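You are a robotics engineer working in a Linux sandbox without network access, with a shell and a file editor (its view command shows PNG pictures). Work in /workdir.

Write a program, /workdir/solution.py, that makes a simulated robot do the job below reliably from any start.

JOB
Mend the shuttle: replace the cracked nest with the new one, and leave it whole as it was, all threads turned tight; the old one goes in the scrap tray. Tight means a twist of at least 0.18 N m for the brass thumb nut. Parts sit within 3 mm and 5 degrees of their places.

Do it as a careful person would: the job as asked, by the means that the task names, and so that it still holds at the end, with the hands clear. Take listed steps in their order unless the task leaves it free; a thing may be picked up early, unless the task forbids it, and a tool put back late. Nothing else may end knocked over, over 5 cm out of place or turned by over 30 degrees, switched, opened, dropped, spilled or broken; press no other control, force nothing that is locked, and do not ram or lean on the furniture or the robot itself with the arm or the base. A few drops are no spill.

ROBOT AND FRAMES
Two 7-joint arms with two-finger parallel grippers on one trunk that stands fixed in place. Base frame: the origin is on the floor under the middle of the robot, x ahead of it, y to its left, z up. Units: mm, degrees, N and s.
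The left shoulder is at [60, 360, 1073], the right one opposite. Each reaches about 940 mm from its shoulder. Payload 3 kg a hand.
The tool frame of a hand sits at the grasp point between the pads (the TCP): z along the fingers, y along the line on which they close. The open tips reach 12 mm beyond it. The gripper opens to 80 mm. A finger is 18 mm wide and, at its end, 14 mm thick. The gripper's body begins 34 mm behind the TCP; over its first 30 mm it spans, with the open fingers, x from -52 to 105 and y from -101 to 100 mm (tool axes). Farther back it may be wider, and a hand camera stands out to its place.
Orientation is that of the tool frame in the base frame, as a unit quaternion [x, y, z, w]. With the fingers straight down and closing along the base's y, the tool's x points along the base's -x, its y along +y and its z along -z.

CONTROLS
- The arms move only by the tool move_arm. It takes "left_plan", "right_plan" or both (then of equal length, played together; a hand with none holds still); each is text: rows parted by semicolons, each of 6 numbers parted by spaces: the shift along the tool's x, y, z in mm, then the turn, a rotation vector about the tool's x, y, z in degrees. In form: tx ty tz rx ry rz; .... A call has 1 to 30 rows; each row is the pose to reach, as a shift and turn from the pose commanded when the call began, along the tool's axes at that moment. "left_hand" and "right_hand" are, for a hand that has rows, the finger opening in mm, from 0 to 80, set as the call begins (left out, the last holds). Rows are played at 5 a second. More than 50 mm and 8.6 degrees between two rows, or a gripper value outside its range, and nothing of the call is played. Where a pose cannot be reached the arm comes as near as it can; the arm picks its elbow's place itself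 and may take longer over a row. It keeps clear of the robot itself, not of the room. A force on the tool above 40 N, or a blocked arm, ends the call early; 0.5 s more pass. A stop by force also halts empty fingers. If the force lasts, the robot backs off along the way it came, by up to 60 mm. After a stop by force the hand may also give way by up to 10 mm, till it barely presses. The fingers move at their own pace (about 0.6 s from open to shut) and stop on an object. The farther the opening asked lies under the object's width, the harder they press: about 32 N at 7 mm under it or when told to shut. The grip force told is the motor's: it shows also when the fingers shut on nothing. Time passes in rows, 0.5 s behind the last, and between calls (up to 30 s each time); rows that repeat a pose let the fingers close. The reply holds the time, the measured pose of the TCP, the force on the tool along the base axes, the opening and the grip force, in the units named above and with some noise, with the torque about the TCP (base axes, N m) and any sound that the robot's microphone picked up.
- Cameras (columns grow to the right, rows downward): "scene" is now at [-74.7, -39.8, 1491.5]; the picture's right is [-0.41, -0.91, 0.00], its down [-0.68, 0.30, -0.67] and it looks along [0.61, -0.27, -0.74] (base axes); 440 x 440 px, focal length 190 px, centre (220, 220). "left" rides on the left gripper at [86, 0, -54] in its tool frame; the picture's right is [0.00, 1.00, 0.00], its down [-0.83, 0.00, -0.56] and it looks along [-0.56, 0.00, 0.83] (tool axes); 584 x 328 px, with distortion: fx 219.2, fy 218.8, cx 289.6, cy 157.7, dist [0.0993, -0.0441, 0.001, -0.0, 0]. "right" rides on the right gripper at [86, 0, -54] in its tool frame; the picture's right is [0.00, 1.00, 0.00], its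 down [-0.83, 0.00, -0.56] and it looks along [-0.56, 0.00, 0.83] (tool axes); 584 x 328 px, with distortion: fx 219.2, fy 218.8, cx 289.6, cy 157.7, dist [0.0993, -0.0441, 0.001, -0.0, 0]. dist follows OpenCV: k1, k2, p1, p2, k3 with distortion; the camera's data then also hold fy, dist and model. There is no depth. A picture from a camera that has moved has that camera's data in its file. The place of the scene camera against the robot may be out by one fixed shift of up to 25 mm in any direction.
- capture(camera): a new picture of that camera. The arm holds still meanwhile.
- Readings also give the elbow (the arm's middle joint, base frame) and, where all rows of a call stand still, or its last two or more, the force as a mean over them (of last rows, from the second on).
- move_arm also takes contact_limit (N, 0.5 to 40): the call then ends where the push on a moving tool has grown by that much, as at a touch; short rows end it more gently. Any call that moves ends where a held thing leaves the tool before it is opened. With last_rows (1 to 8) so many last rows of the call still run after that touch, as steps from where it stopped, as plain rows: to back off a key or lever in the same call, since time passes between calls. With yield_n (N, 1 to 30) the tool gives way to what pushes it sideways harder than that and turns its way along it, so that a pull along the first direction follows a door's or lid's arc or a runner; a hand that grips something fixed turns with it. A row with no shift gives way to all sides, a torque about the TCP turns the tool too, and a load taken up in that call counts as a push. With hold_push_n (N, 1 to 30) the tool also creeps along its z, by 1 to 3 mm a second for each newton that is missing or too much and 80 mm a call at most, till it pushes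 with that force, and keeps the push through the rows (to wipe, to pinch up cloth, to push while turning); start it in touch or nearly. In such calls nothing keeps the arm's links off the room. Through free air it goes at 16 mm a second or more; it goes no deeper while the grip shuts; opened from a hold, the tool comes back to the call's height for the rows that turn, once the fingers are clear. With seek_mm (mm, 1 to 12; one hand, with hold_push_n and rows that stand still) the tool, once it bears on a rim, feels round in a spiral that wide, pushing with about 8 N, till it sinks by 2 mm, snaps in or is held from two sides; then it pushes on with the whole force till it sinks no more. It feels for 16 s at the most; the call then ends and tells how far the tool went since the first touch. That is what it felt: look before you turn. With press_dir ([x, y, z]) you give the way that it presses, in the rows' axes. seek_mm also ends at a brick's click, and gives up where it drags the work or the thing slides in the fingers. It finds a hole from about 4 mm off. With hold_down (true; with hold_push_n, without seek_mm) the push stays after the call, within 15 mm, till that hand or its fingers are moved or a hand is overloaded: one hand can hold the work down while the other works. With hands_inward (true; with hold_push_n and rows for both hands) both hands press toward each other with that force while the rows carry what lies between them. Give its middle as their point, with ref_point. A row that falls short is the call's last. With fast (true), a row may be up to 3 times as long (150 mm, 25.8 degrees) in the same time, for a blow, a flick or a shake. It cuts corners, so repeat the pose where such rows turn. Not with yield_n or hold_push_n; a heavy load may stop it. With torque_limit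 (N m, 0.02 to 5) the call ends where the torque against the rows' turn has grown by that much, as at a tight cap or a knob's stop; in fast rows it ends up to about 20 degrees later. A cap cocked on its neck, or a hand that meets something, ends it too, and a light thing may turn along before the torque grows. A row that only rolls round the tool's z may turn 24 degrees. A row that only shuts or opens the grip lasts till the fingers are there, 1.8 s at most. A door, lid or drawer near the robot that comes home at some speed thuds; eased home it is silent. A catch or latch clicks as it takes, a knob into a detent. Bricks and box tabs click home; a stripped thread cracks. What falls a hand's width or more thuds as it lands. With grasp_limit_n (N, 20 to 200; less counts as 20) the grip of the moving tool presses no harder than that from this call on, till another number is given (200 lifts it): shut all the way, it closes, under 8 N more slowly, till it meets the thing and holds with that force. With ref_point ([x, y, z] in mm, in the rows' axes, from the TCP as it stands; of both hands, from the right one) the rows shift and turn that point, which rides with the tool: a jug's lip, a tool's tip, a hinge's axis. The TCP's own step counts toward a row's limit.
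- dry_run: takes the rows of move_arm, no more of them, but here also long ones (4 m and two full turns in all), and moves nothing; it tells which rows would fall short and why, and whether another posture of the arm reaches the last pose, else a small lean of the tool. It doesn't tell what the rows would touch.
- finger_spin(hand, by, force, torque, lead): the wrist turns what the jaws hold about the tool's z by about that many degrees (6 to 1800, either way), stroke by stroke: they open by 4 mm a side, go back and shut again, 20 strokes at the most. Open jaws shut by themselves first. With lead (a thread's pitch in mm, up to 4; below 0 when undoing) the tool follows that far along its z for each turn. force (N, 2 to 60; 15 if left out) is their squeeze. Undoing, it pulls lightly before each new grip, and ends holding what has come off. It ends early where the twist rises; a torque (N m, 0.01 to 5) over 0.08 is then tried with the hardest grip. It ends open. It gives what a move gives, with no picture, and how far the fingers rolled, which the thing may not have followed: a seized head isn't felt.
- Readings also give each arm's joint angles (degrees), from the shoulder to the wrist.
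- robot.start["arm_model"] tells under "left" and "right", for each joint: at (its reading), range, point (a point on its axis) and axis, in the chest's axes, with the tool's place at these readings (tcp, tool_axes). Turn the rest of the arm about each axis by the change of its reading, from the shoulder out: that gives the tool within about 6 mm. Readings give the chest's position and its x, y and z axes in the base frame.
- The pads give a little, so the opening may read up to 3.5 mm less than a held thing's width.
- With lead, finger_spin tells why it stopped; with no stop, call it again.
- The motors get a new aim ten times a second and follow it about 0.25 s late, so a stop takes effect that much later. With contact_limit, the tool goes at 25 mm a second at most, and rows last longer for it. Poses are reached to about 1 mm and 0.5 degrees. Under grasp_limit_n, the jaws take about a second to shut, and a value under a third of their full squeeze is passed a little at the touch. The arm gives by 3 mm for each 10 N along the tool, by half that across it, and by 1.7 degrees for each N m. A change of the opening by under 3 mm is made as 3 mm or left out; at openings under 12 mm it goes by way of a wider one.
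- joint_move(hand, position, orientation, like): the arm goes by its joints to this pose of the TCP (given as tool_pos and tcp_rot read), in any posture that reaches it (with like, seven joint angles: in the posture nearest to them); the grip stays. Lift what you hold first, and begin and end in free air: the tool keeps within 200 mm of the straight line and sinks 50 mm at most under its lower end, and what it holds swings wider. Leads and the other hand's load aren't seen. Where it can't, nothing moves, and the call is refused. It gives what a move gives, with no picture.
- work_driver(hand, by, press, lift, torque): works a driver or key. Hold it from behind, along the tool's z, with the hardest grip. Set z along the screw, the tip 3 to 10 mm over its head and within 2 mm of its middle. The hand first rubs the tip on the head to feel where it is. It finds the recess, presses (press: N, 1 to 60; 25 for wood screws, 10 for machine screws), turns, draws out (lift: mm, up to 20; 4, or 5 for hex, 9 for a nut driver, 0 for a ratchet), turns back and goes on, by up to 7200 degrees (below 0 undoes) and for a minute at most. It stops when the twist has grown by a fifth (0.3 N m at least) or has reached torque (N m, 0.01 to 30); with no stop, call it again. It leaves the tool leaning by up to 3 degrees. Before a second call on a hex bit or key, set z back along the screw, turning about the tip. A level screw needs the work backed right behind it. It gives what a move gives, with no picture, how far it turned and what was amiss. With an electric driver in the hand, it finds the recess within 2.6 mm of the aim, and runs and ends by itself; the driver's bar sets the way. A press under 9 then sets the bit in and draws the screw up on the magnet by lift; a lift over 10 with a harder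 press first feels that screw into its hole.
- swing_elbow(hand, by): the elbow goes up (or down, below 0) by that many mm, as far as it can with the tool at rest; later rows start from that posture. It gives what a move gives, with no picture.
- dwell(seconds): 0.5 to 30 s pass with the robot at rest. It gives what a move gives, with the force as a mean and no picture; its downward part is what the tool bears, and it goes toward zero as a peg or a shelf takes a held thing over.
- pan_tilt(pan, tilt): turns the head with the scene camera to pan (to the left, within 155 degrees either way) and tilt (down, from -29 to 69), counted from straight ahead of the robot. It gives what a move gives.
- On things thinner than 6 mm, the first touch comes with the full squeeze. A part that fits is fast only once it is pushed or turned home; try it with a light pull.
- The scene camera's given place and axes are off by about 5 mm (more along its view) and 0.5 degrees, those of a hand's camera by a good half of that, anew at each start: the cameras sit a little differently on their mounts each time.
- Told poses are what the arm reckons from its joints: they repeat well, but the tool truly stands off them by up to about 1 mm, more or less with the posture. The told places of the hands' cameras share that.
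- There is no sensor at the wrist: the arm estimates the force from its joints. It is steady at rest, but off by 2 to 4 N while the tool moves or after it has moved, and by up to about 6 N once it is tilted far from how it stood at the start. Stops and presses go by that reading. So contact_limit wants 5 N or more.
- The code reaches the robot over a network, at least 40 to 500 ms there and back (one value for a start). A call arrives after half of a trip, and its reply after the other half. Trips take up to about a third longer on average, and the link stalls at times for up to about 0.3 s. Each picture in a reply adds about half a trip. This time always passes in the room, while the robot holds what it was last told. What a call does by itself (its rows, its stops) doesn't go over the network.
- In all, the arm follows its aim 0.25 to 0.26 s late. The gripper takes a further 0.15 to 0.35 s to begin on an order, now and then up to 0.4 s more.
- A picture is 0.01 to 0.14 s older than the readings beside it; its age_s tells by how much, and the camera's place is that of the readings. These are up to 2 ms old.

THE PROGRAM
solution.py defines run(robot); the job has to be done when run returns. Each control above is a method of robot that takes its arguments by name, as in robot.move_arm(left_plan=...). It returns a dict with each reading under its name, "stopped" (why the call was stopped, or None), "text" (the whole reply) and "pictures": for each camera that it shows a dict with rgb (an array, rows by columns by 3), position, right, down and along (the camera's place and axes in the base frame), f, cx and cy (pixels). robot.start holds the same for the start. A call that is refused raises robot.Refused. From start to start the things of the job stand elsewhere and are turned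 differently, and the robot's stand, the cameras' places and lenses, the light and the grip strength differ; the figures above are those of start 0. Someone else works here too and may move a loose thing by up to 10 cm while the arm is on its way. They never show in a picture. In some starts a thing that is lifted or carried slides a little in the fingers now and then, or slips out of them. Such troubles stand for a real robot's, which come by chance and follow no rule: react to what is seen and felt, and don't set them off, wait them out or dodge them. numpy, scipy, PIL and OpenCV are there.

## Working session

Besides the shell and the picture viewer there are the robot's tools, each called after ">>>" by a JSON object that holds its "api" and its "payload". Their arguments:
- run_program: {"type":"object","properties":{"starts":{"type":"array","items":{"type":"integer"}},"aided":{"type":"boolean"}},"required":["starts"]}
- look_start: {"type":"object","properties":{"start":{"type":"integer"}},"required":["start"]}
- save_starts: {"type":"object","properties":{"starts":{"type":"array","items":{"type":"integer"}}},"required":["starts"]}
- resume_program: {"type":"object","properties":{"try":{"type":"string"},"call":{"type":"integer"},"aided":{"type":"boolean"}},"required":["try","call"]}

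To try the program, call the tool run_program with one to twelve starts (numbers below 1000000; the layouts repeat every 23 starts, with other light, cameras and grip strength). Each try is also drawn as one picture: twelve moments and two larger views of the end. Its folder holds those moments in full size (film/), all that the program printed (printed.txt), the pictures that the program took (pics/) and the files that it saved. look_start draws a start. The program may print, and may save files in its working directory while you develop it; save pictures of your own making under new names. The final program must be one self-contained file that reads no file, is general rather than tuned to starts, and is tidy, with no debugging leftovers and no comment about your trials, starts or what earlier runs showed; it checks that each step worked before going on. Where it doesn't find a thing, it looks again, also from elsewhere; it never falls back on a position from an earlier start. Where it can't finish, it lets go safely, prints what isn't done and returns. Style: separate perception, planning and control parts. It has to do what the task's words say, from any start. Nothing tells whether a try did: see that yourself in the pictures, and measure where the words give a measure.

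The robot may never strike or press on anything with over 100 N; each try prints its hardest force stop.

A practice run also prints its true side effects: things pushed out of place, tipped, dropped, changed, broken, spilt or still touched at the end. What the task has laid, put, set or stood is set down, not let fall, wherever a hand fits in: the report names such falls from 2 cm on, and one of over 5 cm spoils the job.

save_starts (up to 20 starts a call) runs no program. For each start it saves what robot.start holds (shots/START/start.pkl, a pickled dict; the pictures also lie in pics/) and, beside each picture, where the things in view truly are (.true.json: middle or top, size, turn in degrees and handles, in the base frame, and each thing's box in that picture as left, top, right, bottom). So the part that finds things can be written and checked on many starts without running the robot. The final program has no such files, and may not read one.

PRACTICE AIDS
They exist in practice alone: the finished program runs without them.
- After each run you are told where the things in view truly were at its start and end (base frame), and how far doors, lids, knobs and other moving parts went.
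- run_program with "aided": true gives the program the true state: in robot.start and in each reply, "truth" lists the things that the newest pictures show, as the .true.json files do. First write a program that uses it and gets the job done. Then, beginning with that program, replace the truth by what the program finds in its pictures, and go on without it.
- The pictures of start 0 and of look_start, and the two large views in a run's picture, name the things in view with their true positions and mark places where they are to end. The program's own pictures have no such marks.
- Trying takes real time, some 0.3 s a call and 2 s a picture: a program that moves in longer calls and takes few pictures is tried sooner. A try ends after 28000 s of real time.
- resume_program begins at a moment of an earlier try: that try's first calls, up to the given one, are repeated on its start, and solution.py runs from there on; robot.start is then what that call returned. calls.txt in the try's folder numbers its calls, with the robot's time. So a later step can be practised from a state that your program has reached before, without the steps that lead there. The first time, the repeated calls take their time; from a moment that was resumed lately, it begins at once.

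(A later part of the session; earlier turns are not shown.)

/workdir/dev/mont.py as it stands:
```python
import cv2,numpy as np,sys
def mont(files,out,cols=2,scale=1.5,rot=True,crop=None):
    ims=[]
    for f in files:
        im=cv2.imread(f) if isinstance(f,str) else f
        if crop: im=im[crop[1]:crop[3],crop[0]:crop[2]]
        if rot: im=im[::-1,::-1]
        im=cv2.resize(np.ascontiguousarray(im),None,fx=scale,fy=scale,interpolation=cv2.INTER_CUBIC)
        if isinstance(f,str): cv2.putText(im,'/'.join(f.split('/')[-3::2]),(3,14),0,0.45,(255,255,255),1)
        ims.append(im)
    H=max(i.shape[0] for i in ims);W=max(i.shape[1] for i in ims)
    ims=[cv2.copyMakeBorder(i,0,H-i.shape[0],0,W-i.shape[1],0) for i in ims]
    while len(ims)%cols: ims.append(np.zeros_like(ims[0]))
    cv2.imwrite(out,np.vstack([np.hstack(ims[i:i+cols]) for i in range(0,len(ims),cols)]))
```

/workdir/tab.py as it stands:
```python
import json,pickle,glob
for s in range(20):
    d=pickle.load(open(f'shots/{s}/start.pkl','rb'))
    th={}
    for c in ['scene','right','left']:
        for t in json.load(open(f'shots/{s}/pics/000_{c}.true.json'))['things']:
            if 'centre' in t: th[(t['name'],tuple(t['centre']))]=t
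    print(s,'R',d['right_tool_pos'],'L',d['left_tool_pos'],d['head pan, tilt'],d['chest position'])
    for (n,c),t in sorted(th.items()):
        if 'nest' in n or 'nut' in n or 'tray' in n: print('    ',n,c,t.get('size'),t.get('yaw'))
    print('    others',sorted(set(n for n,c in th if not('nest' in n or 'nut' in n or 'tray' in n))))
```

```bash
cd /workdir; python3 tab.py | head -150; ls runs/003_start0/pics | head -100; cat shots/0/pics/000_right.json
```

```text
0 R [453.4, -441.3, 1067.5] L [483.0, 44.1, 984.2] [-24.0, 48.1] [0.1, 0.2, 1073.0]
     brass thumb nut (770.0, -283.0, 765.0) [28.0, 28.0, 18.0] -90.0
     brass thumb nut (770.0, -207.0, 765.0) [28.0, 28.0, 18.0] -90.0
     cracked nest (770.0, -245.0, 744.0) [104.0, 40.0, 24.0] -90.0
     new nest (642.0, -404.0, 732.0) [104.0, 40.0, 24.0] 47.0
     scrap tray (716.0, 1.0, 740.0) [110.0, 160.0, 40.0] -91.0
    others ['green test lead', 'power lever', 'white plug', 'white test lead']
1 R [511.4, -356.6, 992.9] L [481.1, 65.2, 1009.2] [-11.6, 48.4] [0.0, 0.1, 1073.1]
     brass thumb nut (770.0, -283.0, 765.0) [28.0, 28.0, 18.0] -90.0
     brass thumb nut (770.0, -207.0, 765.0) [28.0, 28.0, 18.0] -90.0
     cracked nest (770.0, -245.0, 744.0) [104.0, 40.0, 24.0] -90.0
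     new nest (824.0, -380.0, 732.0) [104.0, 40.0, 24.0] 61.0
     scrap tray (695.0, -41.0, 740.0) [110.0, 160.0, 40.0] -89.0
    others ['green test lead', 'power lever', 'white plug', 'white test lead']
2 R [421.3, -304.8, 1070.5] L [408.0, 45.7, 1068.6] [-12.0, 42.9] [0.1, 0.2, 1073.1]
     brass thumb nut (770.0, -283.0, 765.0) [28.0, 28.0, 18.0] -90.0
     brass thumb nut (770.0, -207.0, 765.0) [28.0, 28.0, 18.0] -90.0
     cracked nest (770.0, -245.0, 744.0) [104.0, 40.0, 24.0] -90.0
     new nest (692.0, -368.0, 732.0) [104.0, 40.0, 24.0] -85.0
    others ['white plug']
3 R [504.5, -374.0, 1058.1] L [554.7, -16.7, 981.0] [-8.5, 43.8] [-0.1, -0.0, 1073.1]
     brass thumb nut (770.0, -333.0, 765.0) [28.0, 28.0, 18.0] -90.0
     brass thumb nut (770.0, -257.0, 765.0) [28.0, 28.0, 18.0] -90.0
     cracked nest (770.0, -295.0, 744.0) [104.0, 40.0, 24.0] -90.0
     new nest (650.0, -316.0, 732.0) [104.0, 40.0, 24.0] 109.0
     scrap tray (715.0, -65.0, 740.0) [110.0, 160.0, 40.0] -85.0
    others ['green plug', 'green test lead', 'power lever', 'white plug', 'white test lead']
4 R [432.1, -328.1, 1069.9] L [407.7, 48.2, 1050.4] [-4.9, 43.1] [-0.1, 0.0, 1073.0]
     brass thumb nut (770.0, -333.0, 765.0) [28.0, 28.0, 18.0] -90.0
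     brass thumb nut (770.0, -257.0, 765.0) [28.0, 28.0, 18.0] -90.0
     cracked nest (770.0, -295.0, 744.0) [104.0, 40.0, 24.0] -90.0
     new nest (864.0, -220.0, 732.0) [104.0, 40.0, 24.0] -114.0
     scrap tray (672.0, -58.0, 740.0) [110.0, 160.0, 40.0] -81.0
    others ['white plug', 'white test lead']
5 R [412.0, -379.7, 987.4] L [478.8, 77.1, 990.0] [-17.7, 41.7] [0.0, 0.1, 1072.9]
     brass thumb nut (770.0, -283.0, 765.0) [28.0, 28.0, 18.0] -90.0
     brass thumb nut (770.0, -207.0, 765.0) [28.0, 28.0, 18.0] -90.0
     cracked nest (770.0, -245.0, 744.0) [104.0, 40.0, 24.0] -90.0
     new nest (743.0, -422.0, 732.0) [104.0, 40.0, 24.0] 33.0
     scrap tray (682.0, -30.0, 740.0) [110.0, 160.0, 40.0] -103.0
    others ['green test lead', 'power lever', 'white plug', 'white test lead']
6 R [503.5, -463.3, 1086.1] L [407.5, 51.4, 1051.0] [-14.2, 47.8] [-0.0, -0.1, 1073.1]
     brass thumb nut (770.0, -333.0, 765.0) [28.0, 28.0, 18.0] -90.0
     brass thumb nut (770.0, -257.0, 765.0) [28.0, 28.0, 18.0] -90.0
     cracked nest (770.0, -295.0, 744.0) [104.0, 40.0, 24.0] -90.0
     new nest (661.0, -352.0, 732.0) [104.0, 40.0, 24.0] 17.0
    others ['white plug', 'white test lead']
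7 R [458.8, -303.4, 1028.6] L [485.4, 11.9, 1069.4] [-8.2, 43.0] [0.0, 0.1, 1073.1]
     brass thumb nut (770.0, -283.0, 765.0) [28.0, 28.0, 18.0] -90.0
     brass thumb nut (770.0, -207.0, 765.0) [28.0, 28.0, 18.0] -90.0
     cracked nest (770.0, -245.0, 744.0) [104.0, 40.0, 24.0] -90.0
     new nest (760.0, -374.0, 732.0) [104.0, 40.0, 24.0] -178.0
     scrap tray (735.0, -14.0, 740.0) [110.0, 160.0, 40.0] -103.0
    others ['white plug', 'white test lead']
8 R [500.9, -431.2, 1023.7] L [409.3, 32.2, 1075.9] [-7.1, 50.1] [-0.1, 0.0, 1073.2]
     brass thumb nut (770.0, -283.0, 765.0) [28.0, 28.0, 18.0] -90.0
     brass thumb nut (770.0, -207.0, 765.0) [28.0, 28.0, 18.0] -90.0
     cracked nest (770.0, -245.0, 744.0) [104.0, 40.0, 24.0] -90.0
     new nest (661.0, -398.0, 732.0) [104.0, 40.0, 24.0] -57.0
    others ['white plug']
9 R [427.7, -429.6, 985.1] L [482.4, 47.1, 1030.4] [-13.2, 43.5] [-0.1, -0.0, 1073.0]
     brass thumb nut (770.0, -283.0, 765.0) [28.0, 28.0, 18.0] -90.0
     brass thumb nut (770.0, -207.0, 765.0) [28.0, 28.0, 18.0] -90.0
     cracked nest (770.0, -245.0, 744.0) [104.0, 40.0, 24.0] -90.0
     new nest (694.0, -470.0, 732.0) [104.0, 40.0, 24.0] 29.0
     scrap tray (703.0, -32.0, 740.0) [110.0, 160.0, 40.0] -70.0
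    others ['green test lead', 'power lever', 'white plug', 'white test lead']
10 R [384.0, -349.3, 1048.0] L [640.6, 29.2, 1077.1] [-17.9, 44.0] [-0.1, 0.0, 1072.8]
     brass thumb nut (770.0, -283.0, 765.0) [28.0, 28.0, 18.0] -90.0
     brass thumb nut (770.0, -207.0, 765.0) [28.0, 28.0, 18.0] -90.0
     cracked nest (770.0, -245.0, 744.0) [104.0, 40.0, 24.0] -90.0
     new nest (657.0, -432.0, 732.0) [104.0, 40.0, 24.0] -16.0
     scrap tray (813.0, -40.0, 740.0) [110.0, 160.0, 40.0] -112.0
    others ['green plug', 'green test lead', 'power lever', 'white plug', 'white test lead']
11 R [567.4, -408.8, 1010.2] L [481.6, 62.9, 1010.9] [-8.9, 31.9] [0.0, 0.0, 1073.1]
     brass thumb nut (770.0, -283.0, 765.0) [28.0, 28.0, 18.0] -90.0
     brass thumb nut (770.0, -207.0, 765.0) [28.0, 28.0, 18.0] -90.0
     cracked nest (770.0, -245.0, 744.0) [104.0, 40.0, 24.0] -90.0
     new nest (696.0, -390.0, 732.0) [104.0, 40.0, 24.0] 49.0
     scrap tray (796.0, -29.0, 740.0) [110.0, 160.0, 40.0] -115.0
    others ['green test lead', 'white plug', 'white test lead']
12 R [391.1, -338.4, 1040.8] L [594.2, 36.7, 1028.9] [-17.0, 53.8] [-0.1, 0.0, 1072.9]
     brass thumb nut (770.0, -283.0, 765.0) [28.0, 28.0, 18.0] -90.0
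     brass thumb nut (770.0, -207.0, 765.0) [28.0, 28.0, 18.0] -90.0
     cracked nest (770.0, -245.0, 744.0) [104.0, 40.0, 24.0] -90.0
     new nest (684.0, -404.0, 732.0) [104.0, 40.0, 24.0] 154.0
     scrap tray (845.0, -47.0, 740.0) [110.0, 160.0, 40.0] -101.0
    others ['green plug', 'green test lead', 'power lever', 'white plug', 'white test lead']
13 R [494.8, -443.7, 996.2] L [638.3, 33.0, 986.9] [-14.3, 44.9] [-0.0, 0.0, 1073.1]
     brass thumb nut (770.0, -283.0, 765.0) [28.0, 28.0, 18.0] -90.0
     brass thumb nut (770.0, -207.0, 765.0) [28.0, 28.0, 18.0] -90.0
     cracked nest (770.0, -245.0, 744.0) [104.0, 40.0, 24.0] -90.0
     new nest (691.0, -343.0, 732.0) [104.0, 40.0, 24.0] 171.0
     scrap tray (655.0, -38.0, 740.0) [110.0, 160.0, 40.0] -86.0
    others ['green plug', 'green test lead', 'power lever', 'white plug', 'white test lead']
14 R [515.9, -347.2, 983.0] L [483.1, 45.4, 1035.3] [-9.9, 43.8] [0.1, -0.1, 1073.1]
     brass thumb nut (770.0, -283.0, 765.0) [28.0, 28.0, 18.0] -90.0
     brass thumb nut (770.0, -207.0, 765.0) [28.0, 28.0, 18.0] -90.0
     cracked nest (770.0, -245.0, 744.0) [104.0, 40.0, 24.0] -90.0
     new nest (644.0, -236.0, 732.0) [104.0, 40.0, 24.0] 57.0
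     scrap tray (783.0, -3.0, 740.0) [110.0, 160.0, 40.0] -84.0
    others ['green test lead', 'power lever', 'white plug', 'white test lead']
15 R [458.2, -305.5, 999.5] L [479.4, 74.1, 1001.3] [-6.9, 43.3] [-0.0, -0.1, 1073.0]
     brass thumb nut (770.0, -283.0, 765.0) [28.0, 28.0, 18.0] -90.0
     brass thumb nut (770.0, -207.0, 765.0) [28.0, 28.0, 18.0] -90.0
     cracked nest (770.0, -245.0, 744.0) [104.0, 40.0, 24.0] -90.0
     new nest (878.0, -218.0, 732.0) [104.0, 40.0, 24.0] 40.0
     scrap tray (732.0, -29.0, 740.0) [110.0, 160.0, 40.0] -52.0
    others ['green test lead', 'power lever', 'white plug', 'white test lead']
16 R [407.1, -362.7, 1059.7] L [574.5, 6.7, 989.1] [-14.5, 44.7] [-0.0, -0.0, 1072.9]
     brass thumb nut (770.0, -283.0, 765.0) [28.0, 28.0, 18.0] -90.0
     brass thumb nut (770.0, -207.0, 765.0) [28.0, 28.0, 18.0] -90.0
     cracked nest (770.0, -245.0, 744.0) [104.0, 40.0, 24.0] -90.0
     new nest (709.0, -411.0, 732.0) [104.0, 40.0, 24.0] 169.0
     scrap tray (700.0, -30.0, 740.0) [110.0, 160.0, 40.0] -71.0
    others ['green plug', 'green test lead', 'power lever', 'white plug', 'white test lead']
17 R [417.9, -372.8, 1031.3] L [662.2, 119.1, 1011.1] [-5.1, 46.4] [-0.1, 0.1, 1073.0]
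     brass thumb nut (770.0, -283.0, 765.0) [28.0, 28.0, 18.0] -90.0
     brass thumb nut (770.0, -207.0, 765.0) [28.0, 28.0, 18.0] -90.0
     cracked nest (770.0, -245.0, 744.0) [104.0, 40.0, 24.0] -90.0
     new nest (900.0, -343.0, 732.0) [104.0, 40.0, 24.0] -128.0
     scrap tray (678.0, -37.0, 740.0) [110.0, 160.0, 40.0] -69.0
    others ['green plug', 'green test lead', 'power lever', 'white plug', 'white test lead']
18 R [460.9, -400.6, 1022.0] L [628.9, 15.8, 1041.6] [-20.3, 51.1] [0.0, -0.0, 1072.9]
     brass thumb nut (770.0, -333.0, 765.0) [28.0, 28.0, 18.0] -90.0
     brass thumb nut (770.0, -257.0, 765.0) [28.0, 28.0, 18.0] -90.0
     cracked nest (770.0, -295.0, 744.0) [104.0, 40.0, 24.0] -90.0
     new nest (658.0, -394.0, 732.0) [104.0, 40.0, 24.0] 20.0
     scrap tray (712.0, -42.0, 740.0) [110.0, 160.0, 40.0] -94.0
    others ['green plug', 'green test lead', 'power lever', 'white plug', 'white test lead']
19 R [519.1, -434.7, 1054.9] L [681.5, 156.1, 1067.2] [-19.6, 49.7] [0.1, -0.1, 1072.9]
     brass thumb nut (770.0, -283.0, 765.0) [28.0, 28.0, 18.0] -90.0
     brass thumb nut (770.0, -207.0, 765.0) [28.0, 28.0, 18.0] -90.0
     cracked nest (770.0, -245.0, 744.0) [104.0, 40.0, 24.0] -90.0
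     new nest (653.0, -299.0, 732.0) [104.0, 40.0, 24.0] -91.0
     scrap tray (713.0, -6.0, 740.0) [110.0, 160.0, 40.0] -100.0
    others ['green plug', 'green test lead', 'power lever', 'white plug', 'white test lead']
000_left.json
000_left.png
000_right.json
000_right.png
000_scene.json
000_scene.png
002_right.json
002_right.png
004_right.json
004_right.png
007_right.json
007_right.png
009_right.json
009_right.png
011_right.json
011_right.png
014_right.json
014_right.png
016_right.json
016_right.png
018_right.json
018_right.png
021_right.json
021_right.png
023_right.json
023_right.png
026_right.json
026_right.png
028_right.json
028_right.png
030_right.json
030_right.png
034_right.json
034_right.png
{"position": [366.5, -441.1, 1122.1], "right": [-0.0012, 1.0, -0.0001], "down": [0.8273, 0.001, 0.5617], "along": [0.5617, 0.0007, -0.8273], "f": 219.2, "cx": 289.6, "cy": 157.7, "fy": 218.8, "dist": [0.0993, -0.0441, 0.001, -0.0, 0], "model": "radial", "age_s": 0.021}
```

View /workdir/start0/pics/000_scene.png

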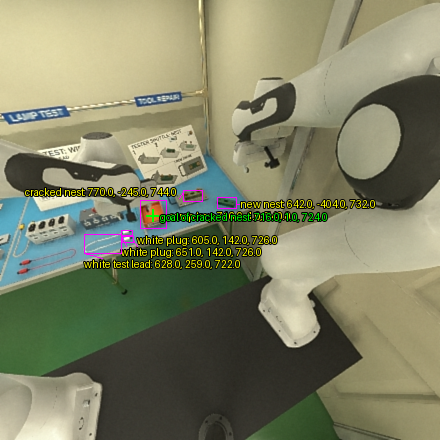

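```bash
cd /workdir; cat runs/003_start0/printed.txt | cut -c1-200 | head -40; python3 -c "
import sys; sys.path.insert(0,'dev')
from mont import mont
import glob
f=sorted(glob.glob('runs/003_start0/pics/*_right.png'))
print(f)
mont(f[:8],'tmp/m1.png',cols=2,scale=1.4)
mont(f[8:],'tmp/m2.png',cols=2,scale=1.4)
"
```

```text
['Refused', '__class__', '__delattr__', '__dict__', '__dir__', '__doc__', '__eq__', '__firstlineno__', '__format__', '__ge__', '__getattr__', '__getattribute__', '__getstate__', '__gt__', '__hash__', 
time: 2.1
left_tool_pos: [483.4, 44.7, 984.0]
left_tcp_rot: [0.0, 1.0, 0.0, 0.0]
left_contact_force: [0.4, -1.4, 0.3]
left_torque: [0.16, 0.06, 0.14]
left_width: 80.1
left_grasp_force: 0.0
left_joint angles: [28.9, 2.8, 7.8, 128.8, -0.5, 48.4, 37.1]
left_elbow: [139.9, 302.9, 1385.1]
right_tool_pos: [600.3, -244.3, 949.7]
right_tcp_rot: [-0.001, 1.0, -0.001, -0.001]
right_contact_force: [0.8, -0.3, -0.1]
right_torque: [0.11, 0.03, 0.15]
right_width: 80.1
right_grasp_force: 0.1
right_joint angles: [-1.8, 10.0, 14.1, 125.3, -3.5, 45.1, 14.4]
right_elbow: [194.0, -343.9, 1370.0]
right joints allow a turn about the tool's z of: [100.0, -230.0]
chest position: [0.3, 0.3, 1073.0]
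chest axes: [[1.0, 0.0002, -0.0002], [-0.0002, 1.0, 0.0], [0.0002, 0.0, 1.0]]
head pan, tilt: [-24.0, 48.1]
dict_keys(['stopped', 'text', 'time', 'left_tool_pos', 'left_tcp_rot', 'left_contact_force', 'left_torque', 'left_width', 'left_grasp_force', 'left_joint angles', 'left_elbow', 'right_tool_pos', 'righ
taken
look t 4.5 p [876.4, -250.8, 991.3] ypr [  0.1 -24.8  -0.2] F [-0.2, 0.5, 1.4] T [-0.06, 0.0, 0.04] w 80.1 g 0.1 j [2.7, 44.0, 7.5, 73.3, -13.3, 38.8, 15.5] stop None
look t 6.7 p [925.4, -185.7, 991.1] ypr [  0.1 -25.3   0.2] F [-1.1, -0.3, 1.1] T [0.07, -0.27, 0.03] w 80.1 g 0.0 j [10.6, 70.1, 6.1, 26.5, -12.0, 58.9, 15.4] stop None
look t 8.2 p [928.6, -330.2, 989.9] ypr [  0.1 -25.2   0.5] F [0.4, 1.3, 1.1] T [-0.06, 0.03, -0.06] w 80.1 g 0.0 j [-0.6, 57.2, 5.2, 50.2, -6.0, 47.5, 4.3] stop None
look t 9.8 p [900.9, -250.8, 903.6] ypr [ -0.3 -14.9  -0.5] F [0.1, 1.0, -0.5] T [-0.09, -0.02, 0.0] w 80.1 g 0.1 j [6.1, 64.7, 3.8, 45.2, -7.0, 55.6, 10.8] stop None
look t 12.3 p [732.6, -243.9, 877.3] ypr [ 0.   0.2 -0.1] F [-1.2, -0.2, 1.0] T [0.14, -0.21, 0.12] w 80.1 g 0.1 j [4.6, 36.5, 6.0, 95.4, -4.8, 48.6, 12.6] stop None
look t 14.1 p [765.8, -245.0, 830.0] ypr [ 0.  -0.2  0.2] F [-0.8, 1.0, 0.1] T [0.02, -0.23, 0.12] w 80.1 g 0.1 j [4.9, 46.4, 5.4, 85.7, -5.1, 47.8, 12.0] stop None
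look t 16.7 p [786.8, -245.5, 847.4] ypr [-0.  18.9  0.2] F [-1.4, 0.8, -0.6] T [-0.03, -0.22, -0.02] w 80.1 g 0.2 j [6.7, 72.8, 4.4, 31.7, -1.2, 94.2, 8.8] stop None
look t 19.0 p [757.7, -267.2, 861.7] ypr [60.1 -0.2 -0.4] F [-1.3, 0.3, -0.6] T [0.09, -0.14, 0.12] w 80.1 g 0.1 j [-3.2, 42.1, 13.2, 89.3, -12.2, 49.8, -45.5] stop None
look t 22.9 p [756.4, -222.4, 861.0] ypr [-60.3  -0.2   0.3] F [-0.9, 0.4, 0.4] T [-0.02, -0.18, 0.13] w 80.1 g 0.1 j [17.7, 42.7, -8.1, 87.5, 7.5, 50.1, 67.3] stop None
look t 25.4 p [633.1, -404.8, 827.6] ypr [ 0.5  0.1 -0.2] F [-2.2, 0.9, 0.4] T [0.06, -0.23, 0.07] w 80.1 g 0.1 j [-4.8, 26.7, 0.4, 121.7, -0.6, 31.8, -4.3] stop None
look t 27.4 p [635.6, -397.3, 826.7] ypr [-43.4   0.1   0.1] F [0.4, 0.7, 0.1] T [-0.07, 0.03, -0.01] w 80.1 g 0.1 j [4.0, 27.3, -7.4, 121.2, 6.7, 31.9, 35.0] stop None
look t 29.2 p [667.3, -425.0, 820.5] ypr [-46.5  21.3  20.8] F [-1.5, 0.0, -0.5] T [0.2, -0.1, 0.14] w 80.1 g 0.2 j [-9.5, 44.4, -1.2, 88.5, 16.5, 73.5, 23.6] stop stopped in row 4 (right hand): the a
look t 33.4 p [677.0, -0.5, 926.8] ypr [-0.2 10.  -0.2] F [0.6, 1.9, -0.3] T [-0.09, 0.05, 0.13] w 80.1 g 0.0 j [22.8, 44.3, 9.1, 72.8, -1.6, 72.1, 30.6] stop None
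['runs/003_start0/pics/000_right.png', 'runs/003_start0/pics/002_right.png', 'runs/003_start0/pics/004_right.png', 'runs/003_start0/pics/007_right.png', 'runs/003_start0/pics/009_right.png', 'runs/003_start0/pics/011_right.png', 'runs/003_start0/pics/014_right.png', 'runs/003_start0/pics/016_right.png', 'runs/003_start0/pics/018_right.png', 'runs/003_start0/pics/021_right.png', 'runs/003_start0/pics/023_right.png', 'runs/003_start0/pics/026_right.png', 'runs/003_start0/pics/028_right.png', 'runs/003_start0/pics/030_right.png', 'runs/003_start0/pics/034_right.png']
```

View /workdir/tmp/m1.png

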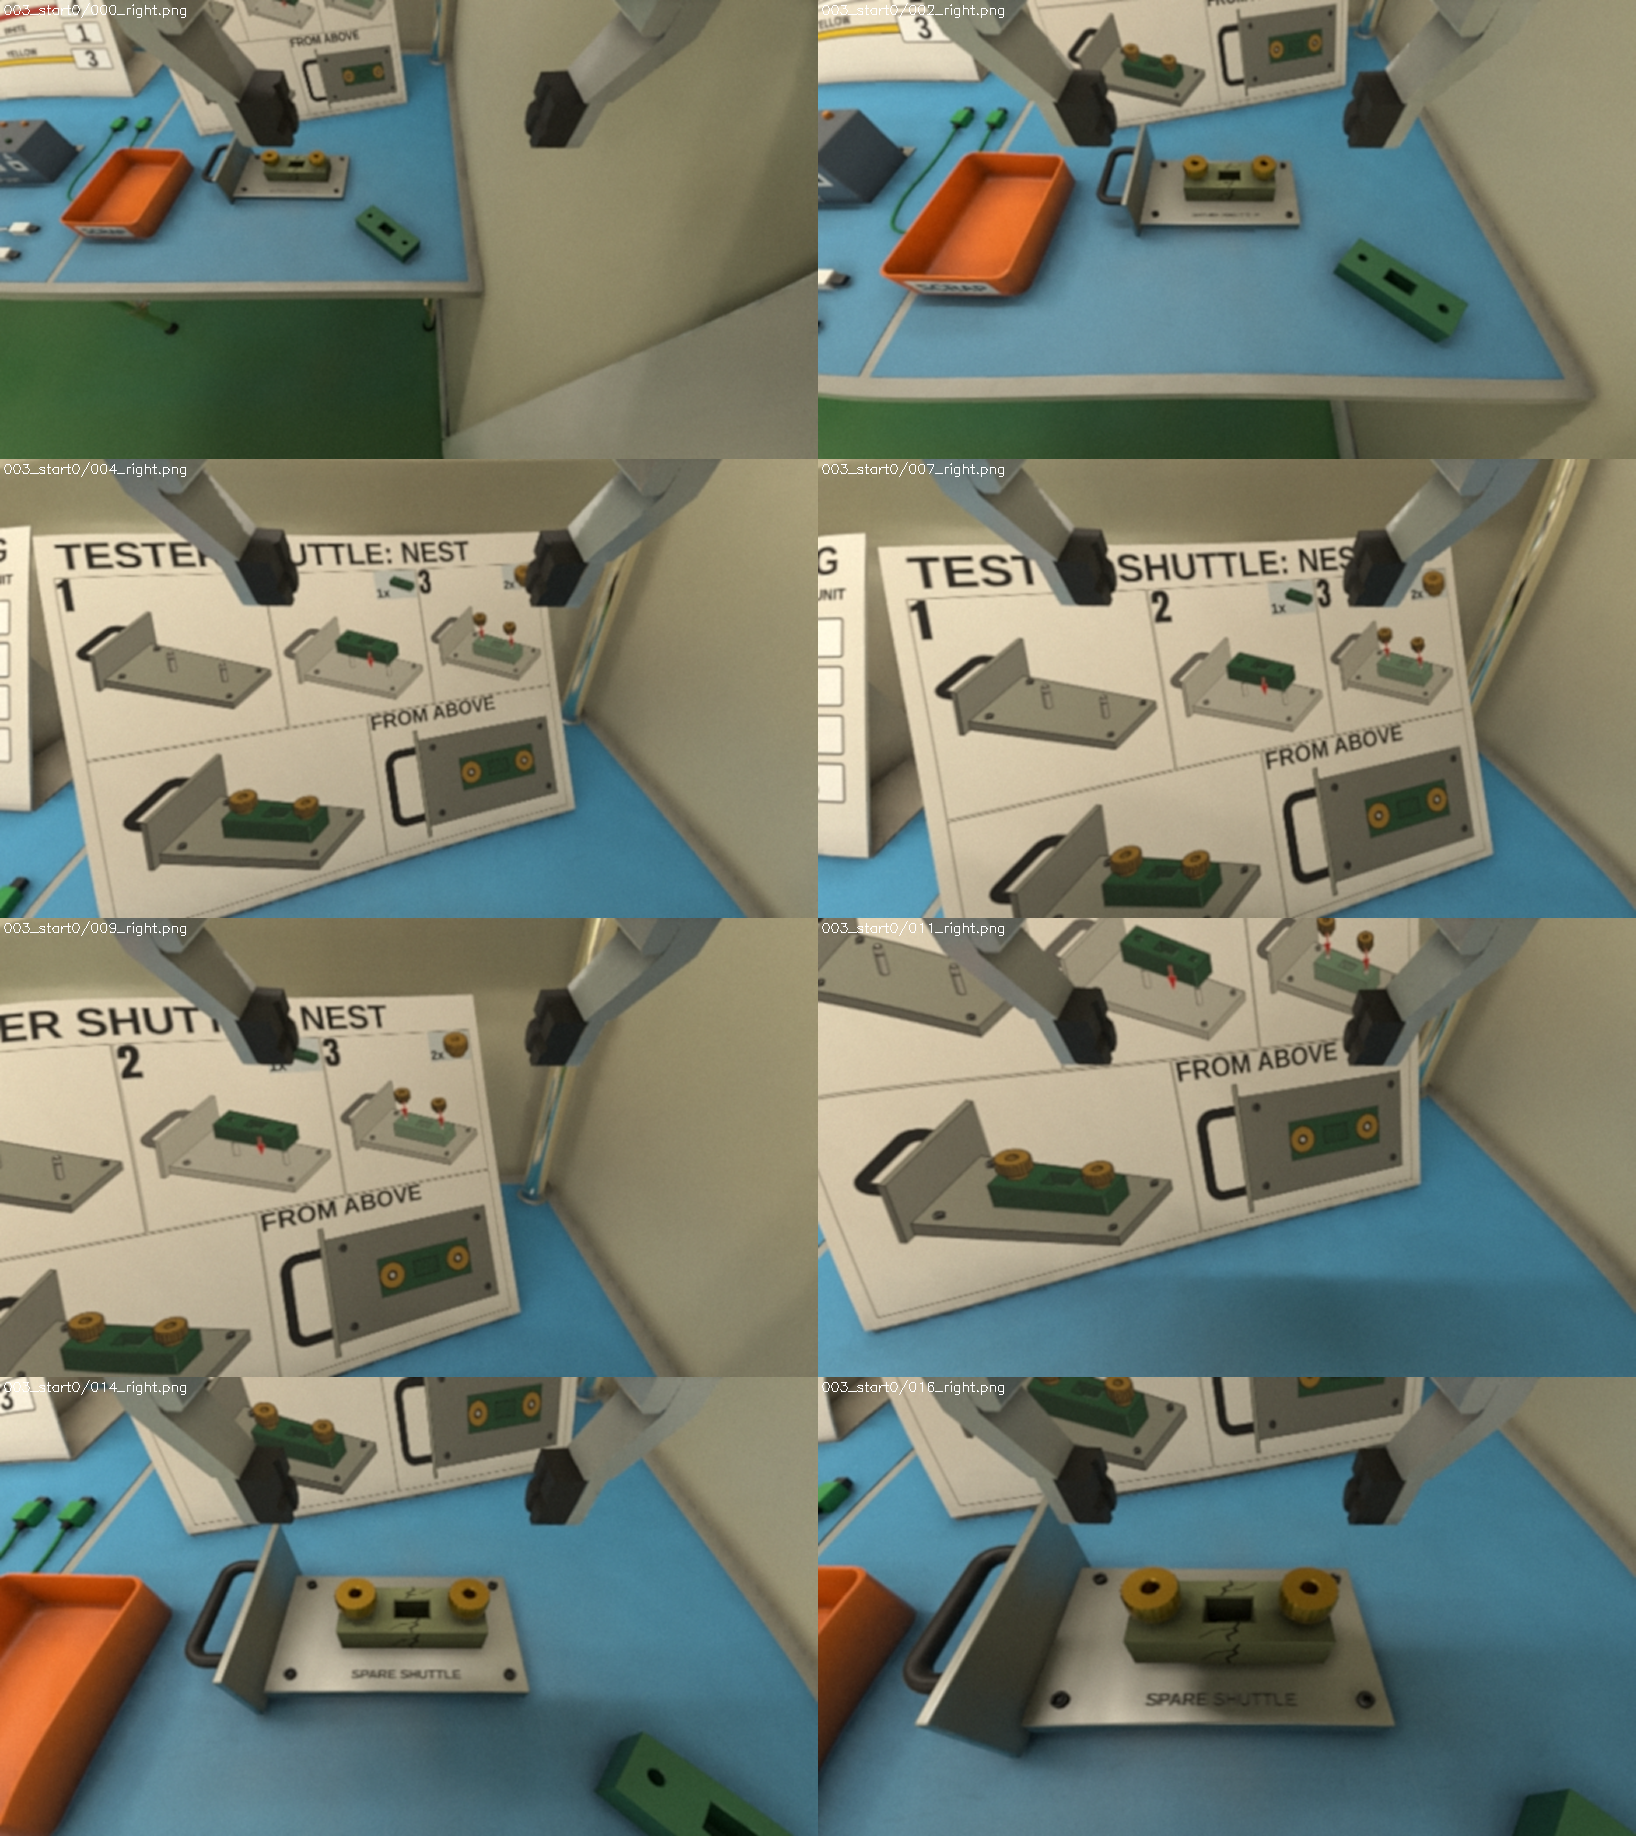

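View /workdir/tmp/m2.png

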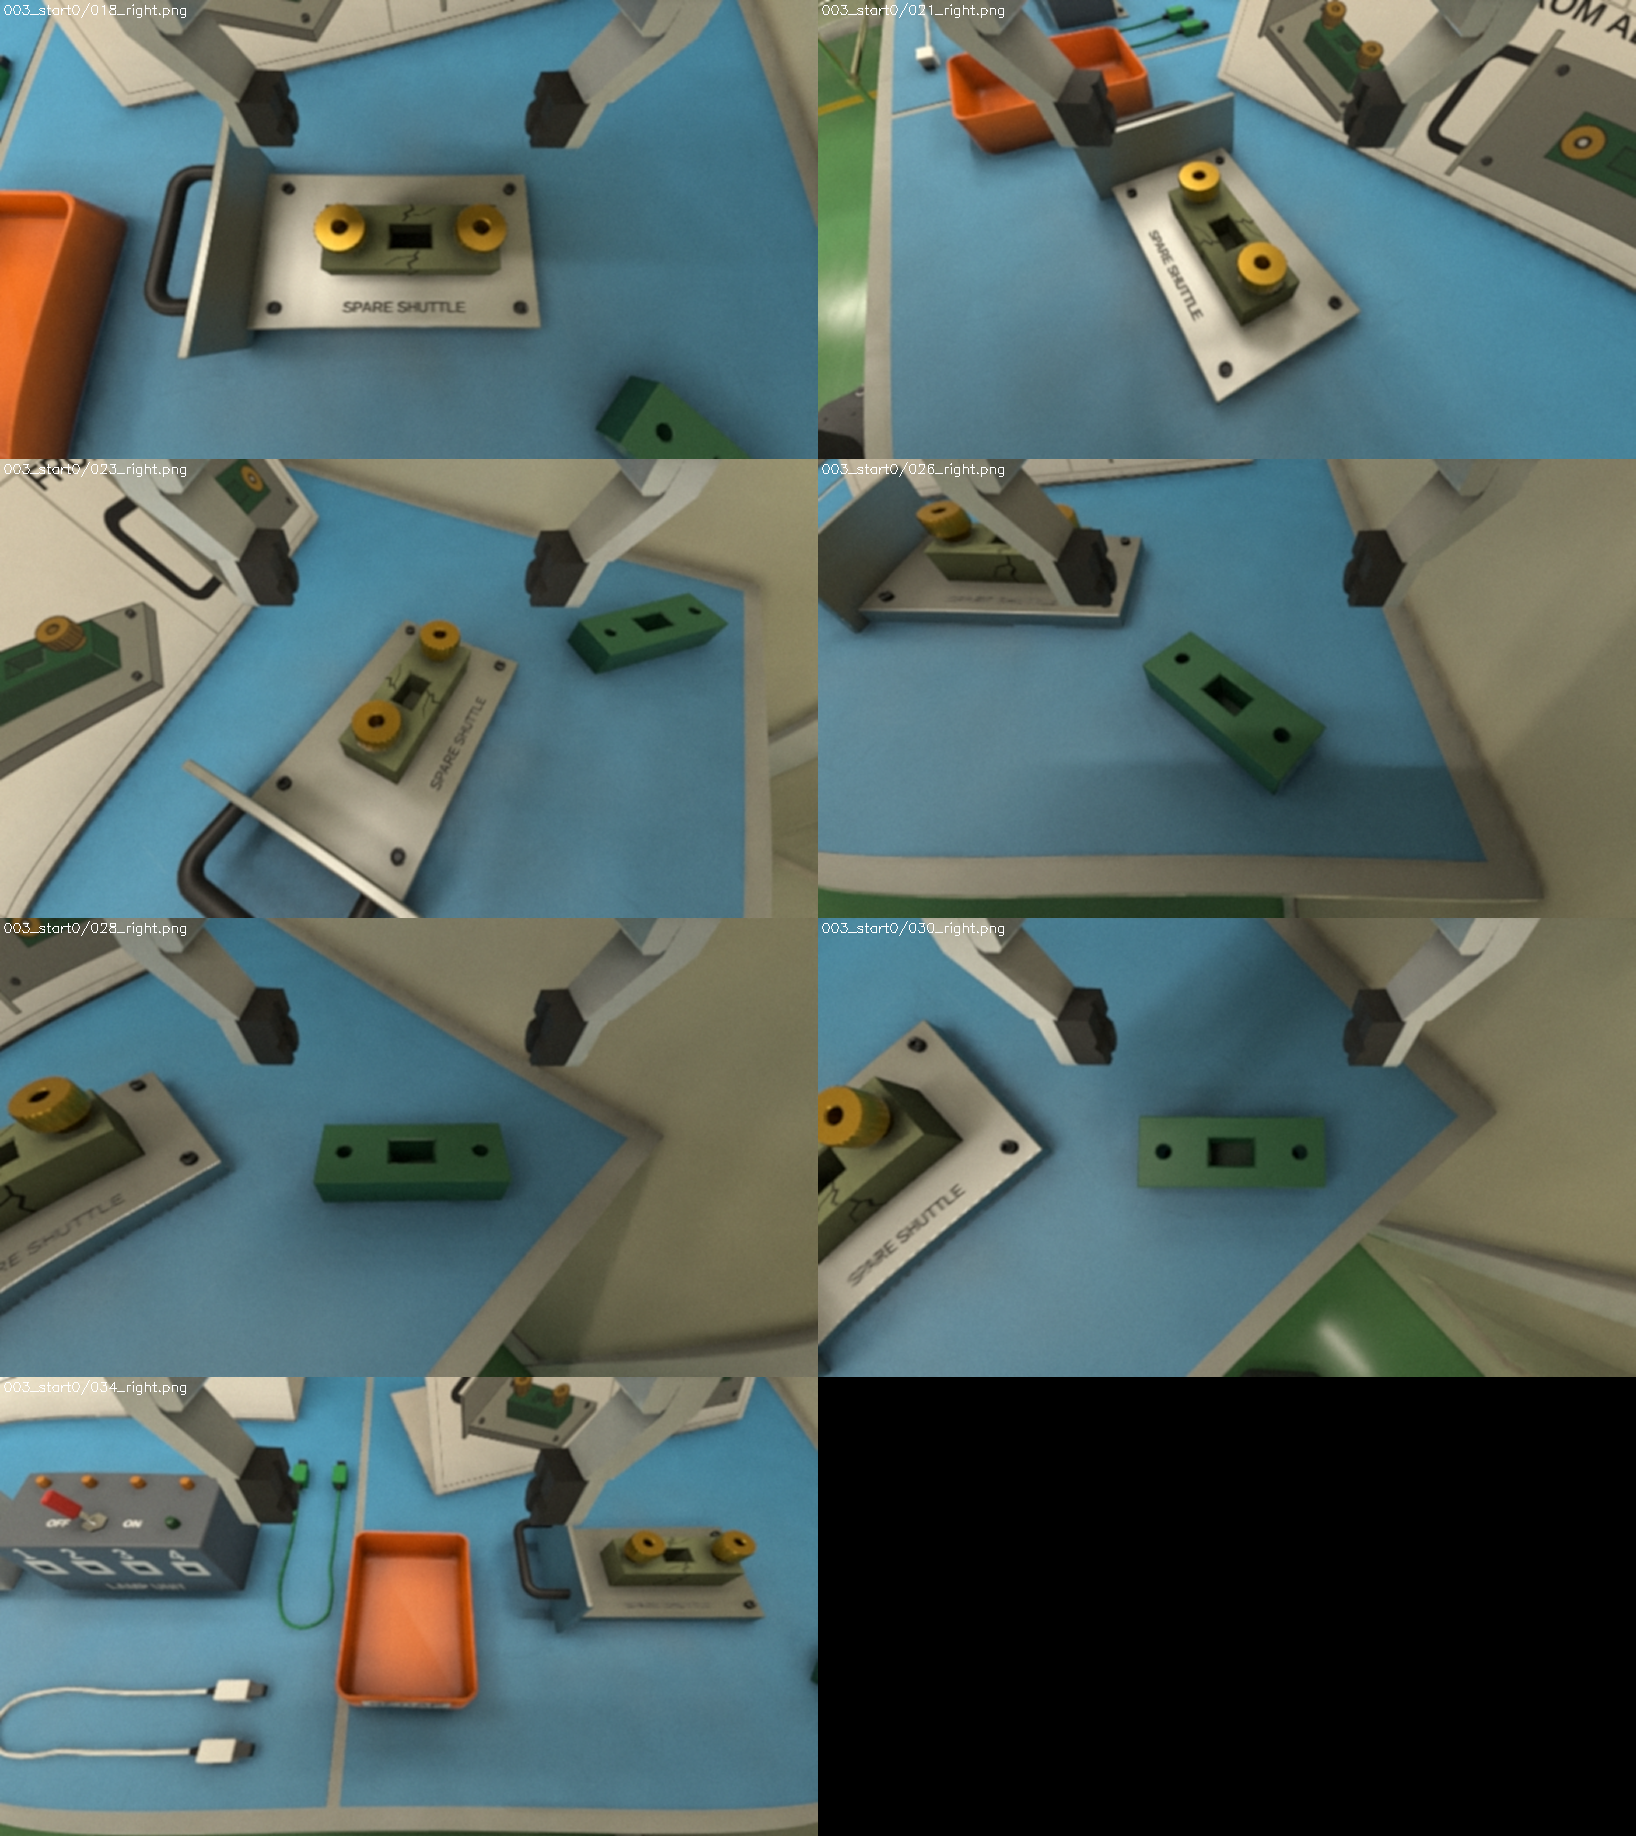

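```bash
cd /workdir; for r in 006 007 009; do ls runs/${r}_start0/pics | grep png | tr '\n' ' '; echo; done; python3 -c "
import sys; sys.path.insert(0,'dev')
from mont import mont
import glob
f=[f'shots/{s}/pics/000_right.png' for s in range(20)]
mont(f,'tmp/m1.png',cols=4,scale=0.8)
f=sorted(glob.glob('runs/007_start0/pics/1*_right.png'))
mont(f[:12],'tmp/m2.png',cols=3,scale=1.0)
"
```

```text
104_right.png 106_right.png 108_right.png 110_right.png 112_right.png 114_right.png 116_right.png 118_right.png 120_right.png 122_right.png 
000_left.png 000_right.png 000_scene.png 049_right.png 056_right.png 058_right.png 061_right.png 063_right.png 065_right.png 067_right.png 070_right.png 115_right.png 122_right.png 124_right.png 126_right.png 128_right.png 130_right.png 132_right.png 135_right.png 138_right.png 141_right.png 143_right.png 145_right.png 147_right.png 149_right.png 151_right.png 155_right.png 157_right.png 159_right.png 161_right.png 164_right.png 166_right.png 168_right.png 170_right.png 
183_right.png 187_right.png 189_right.png 191_right.png 194_right.png 196_right.png 199_right.png 201_right.png 203_right.png 205_right.png 
```

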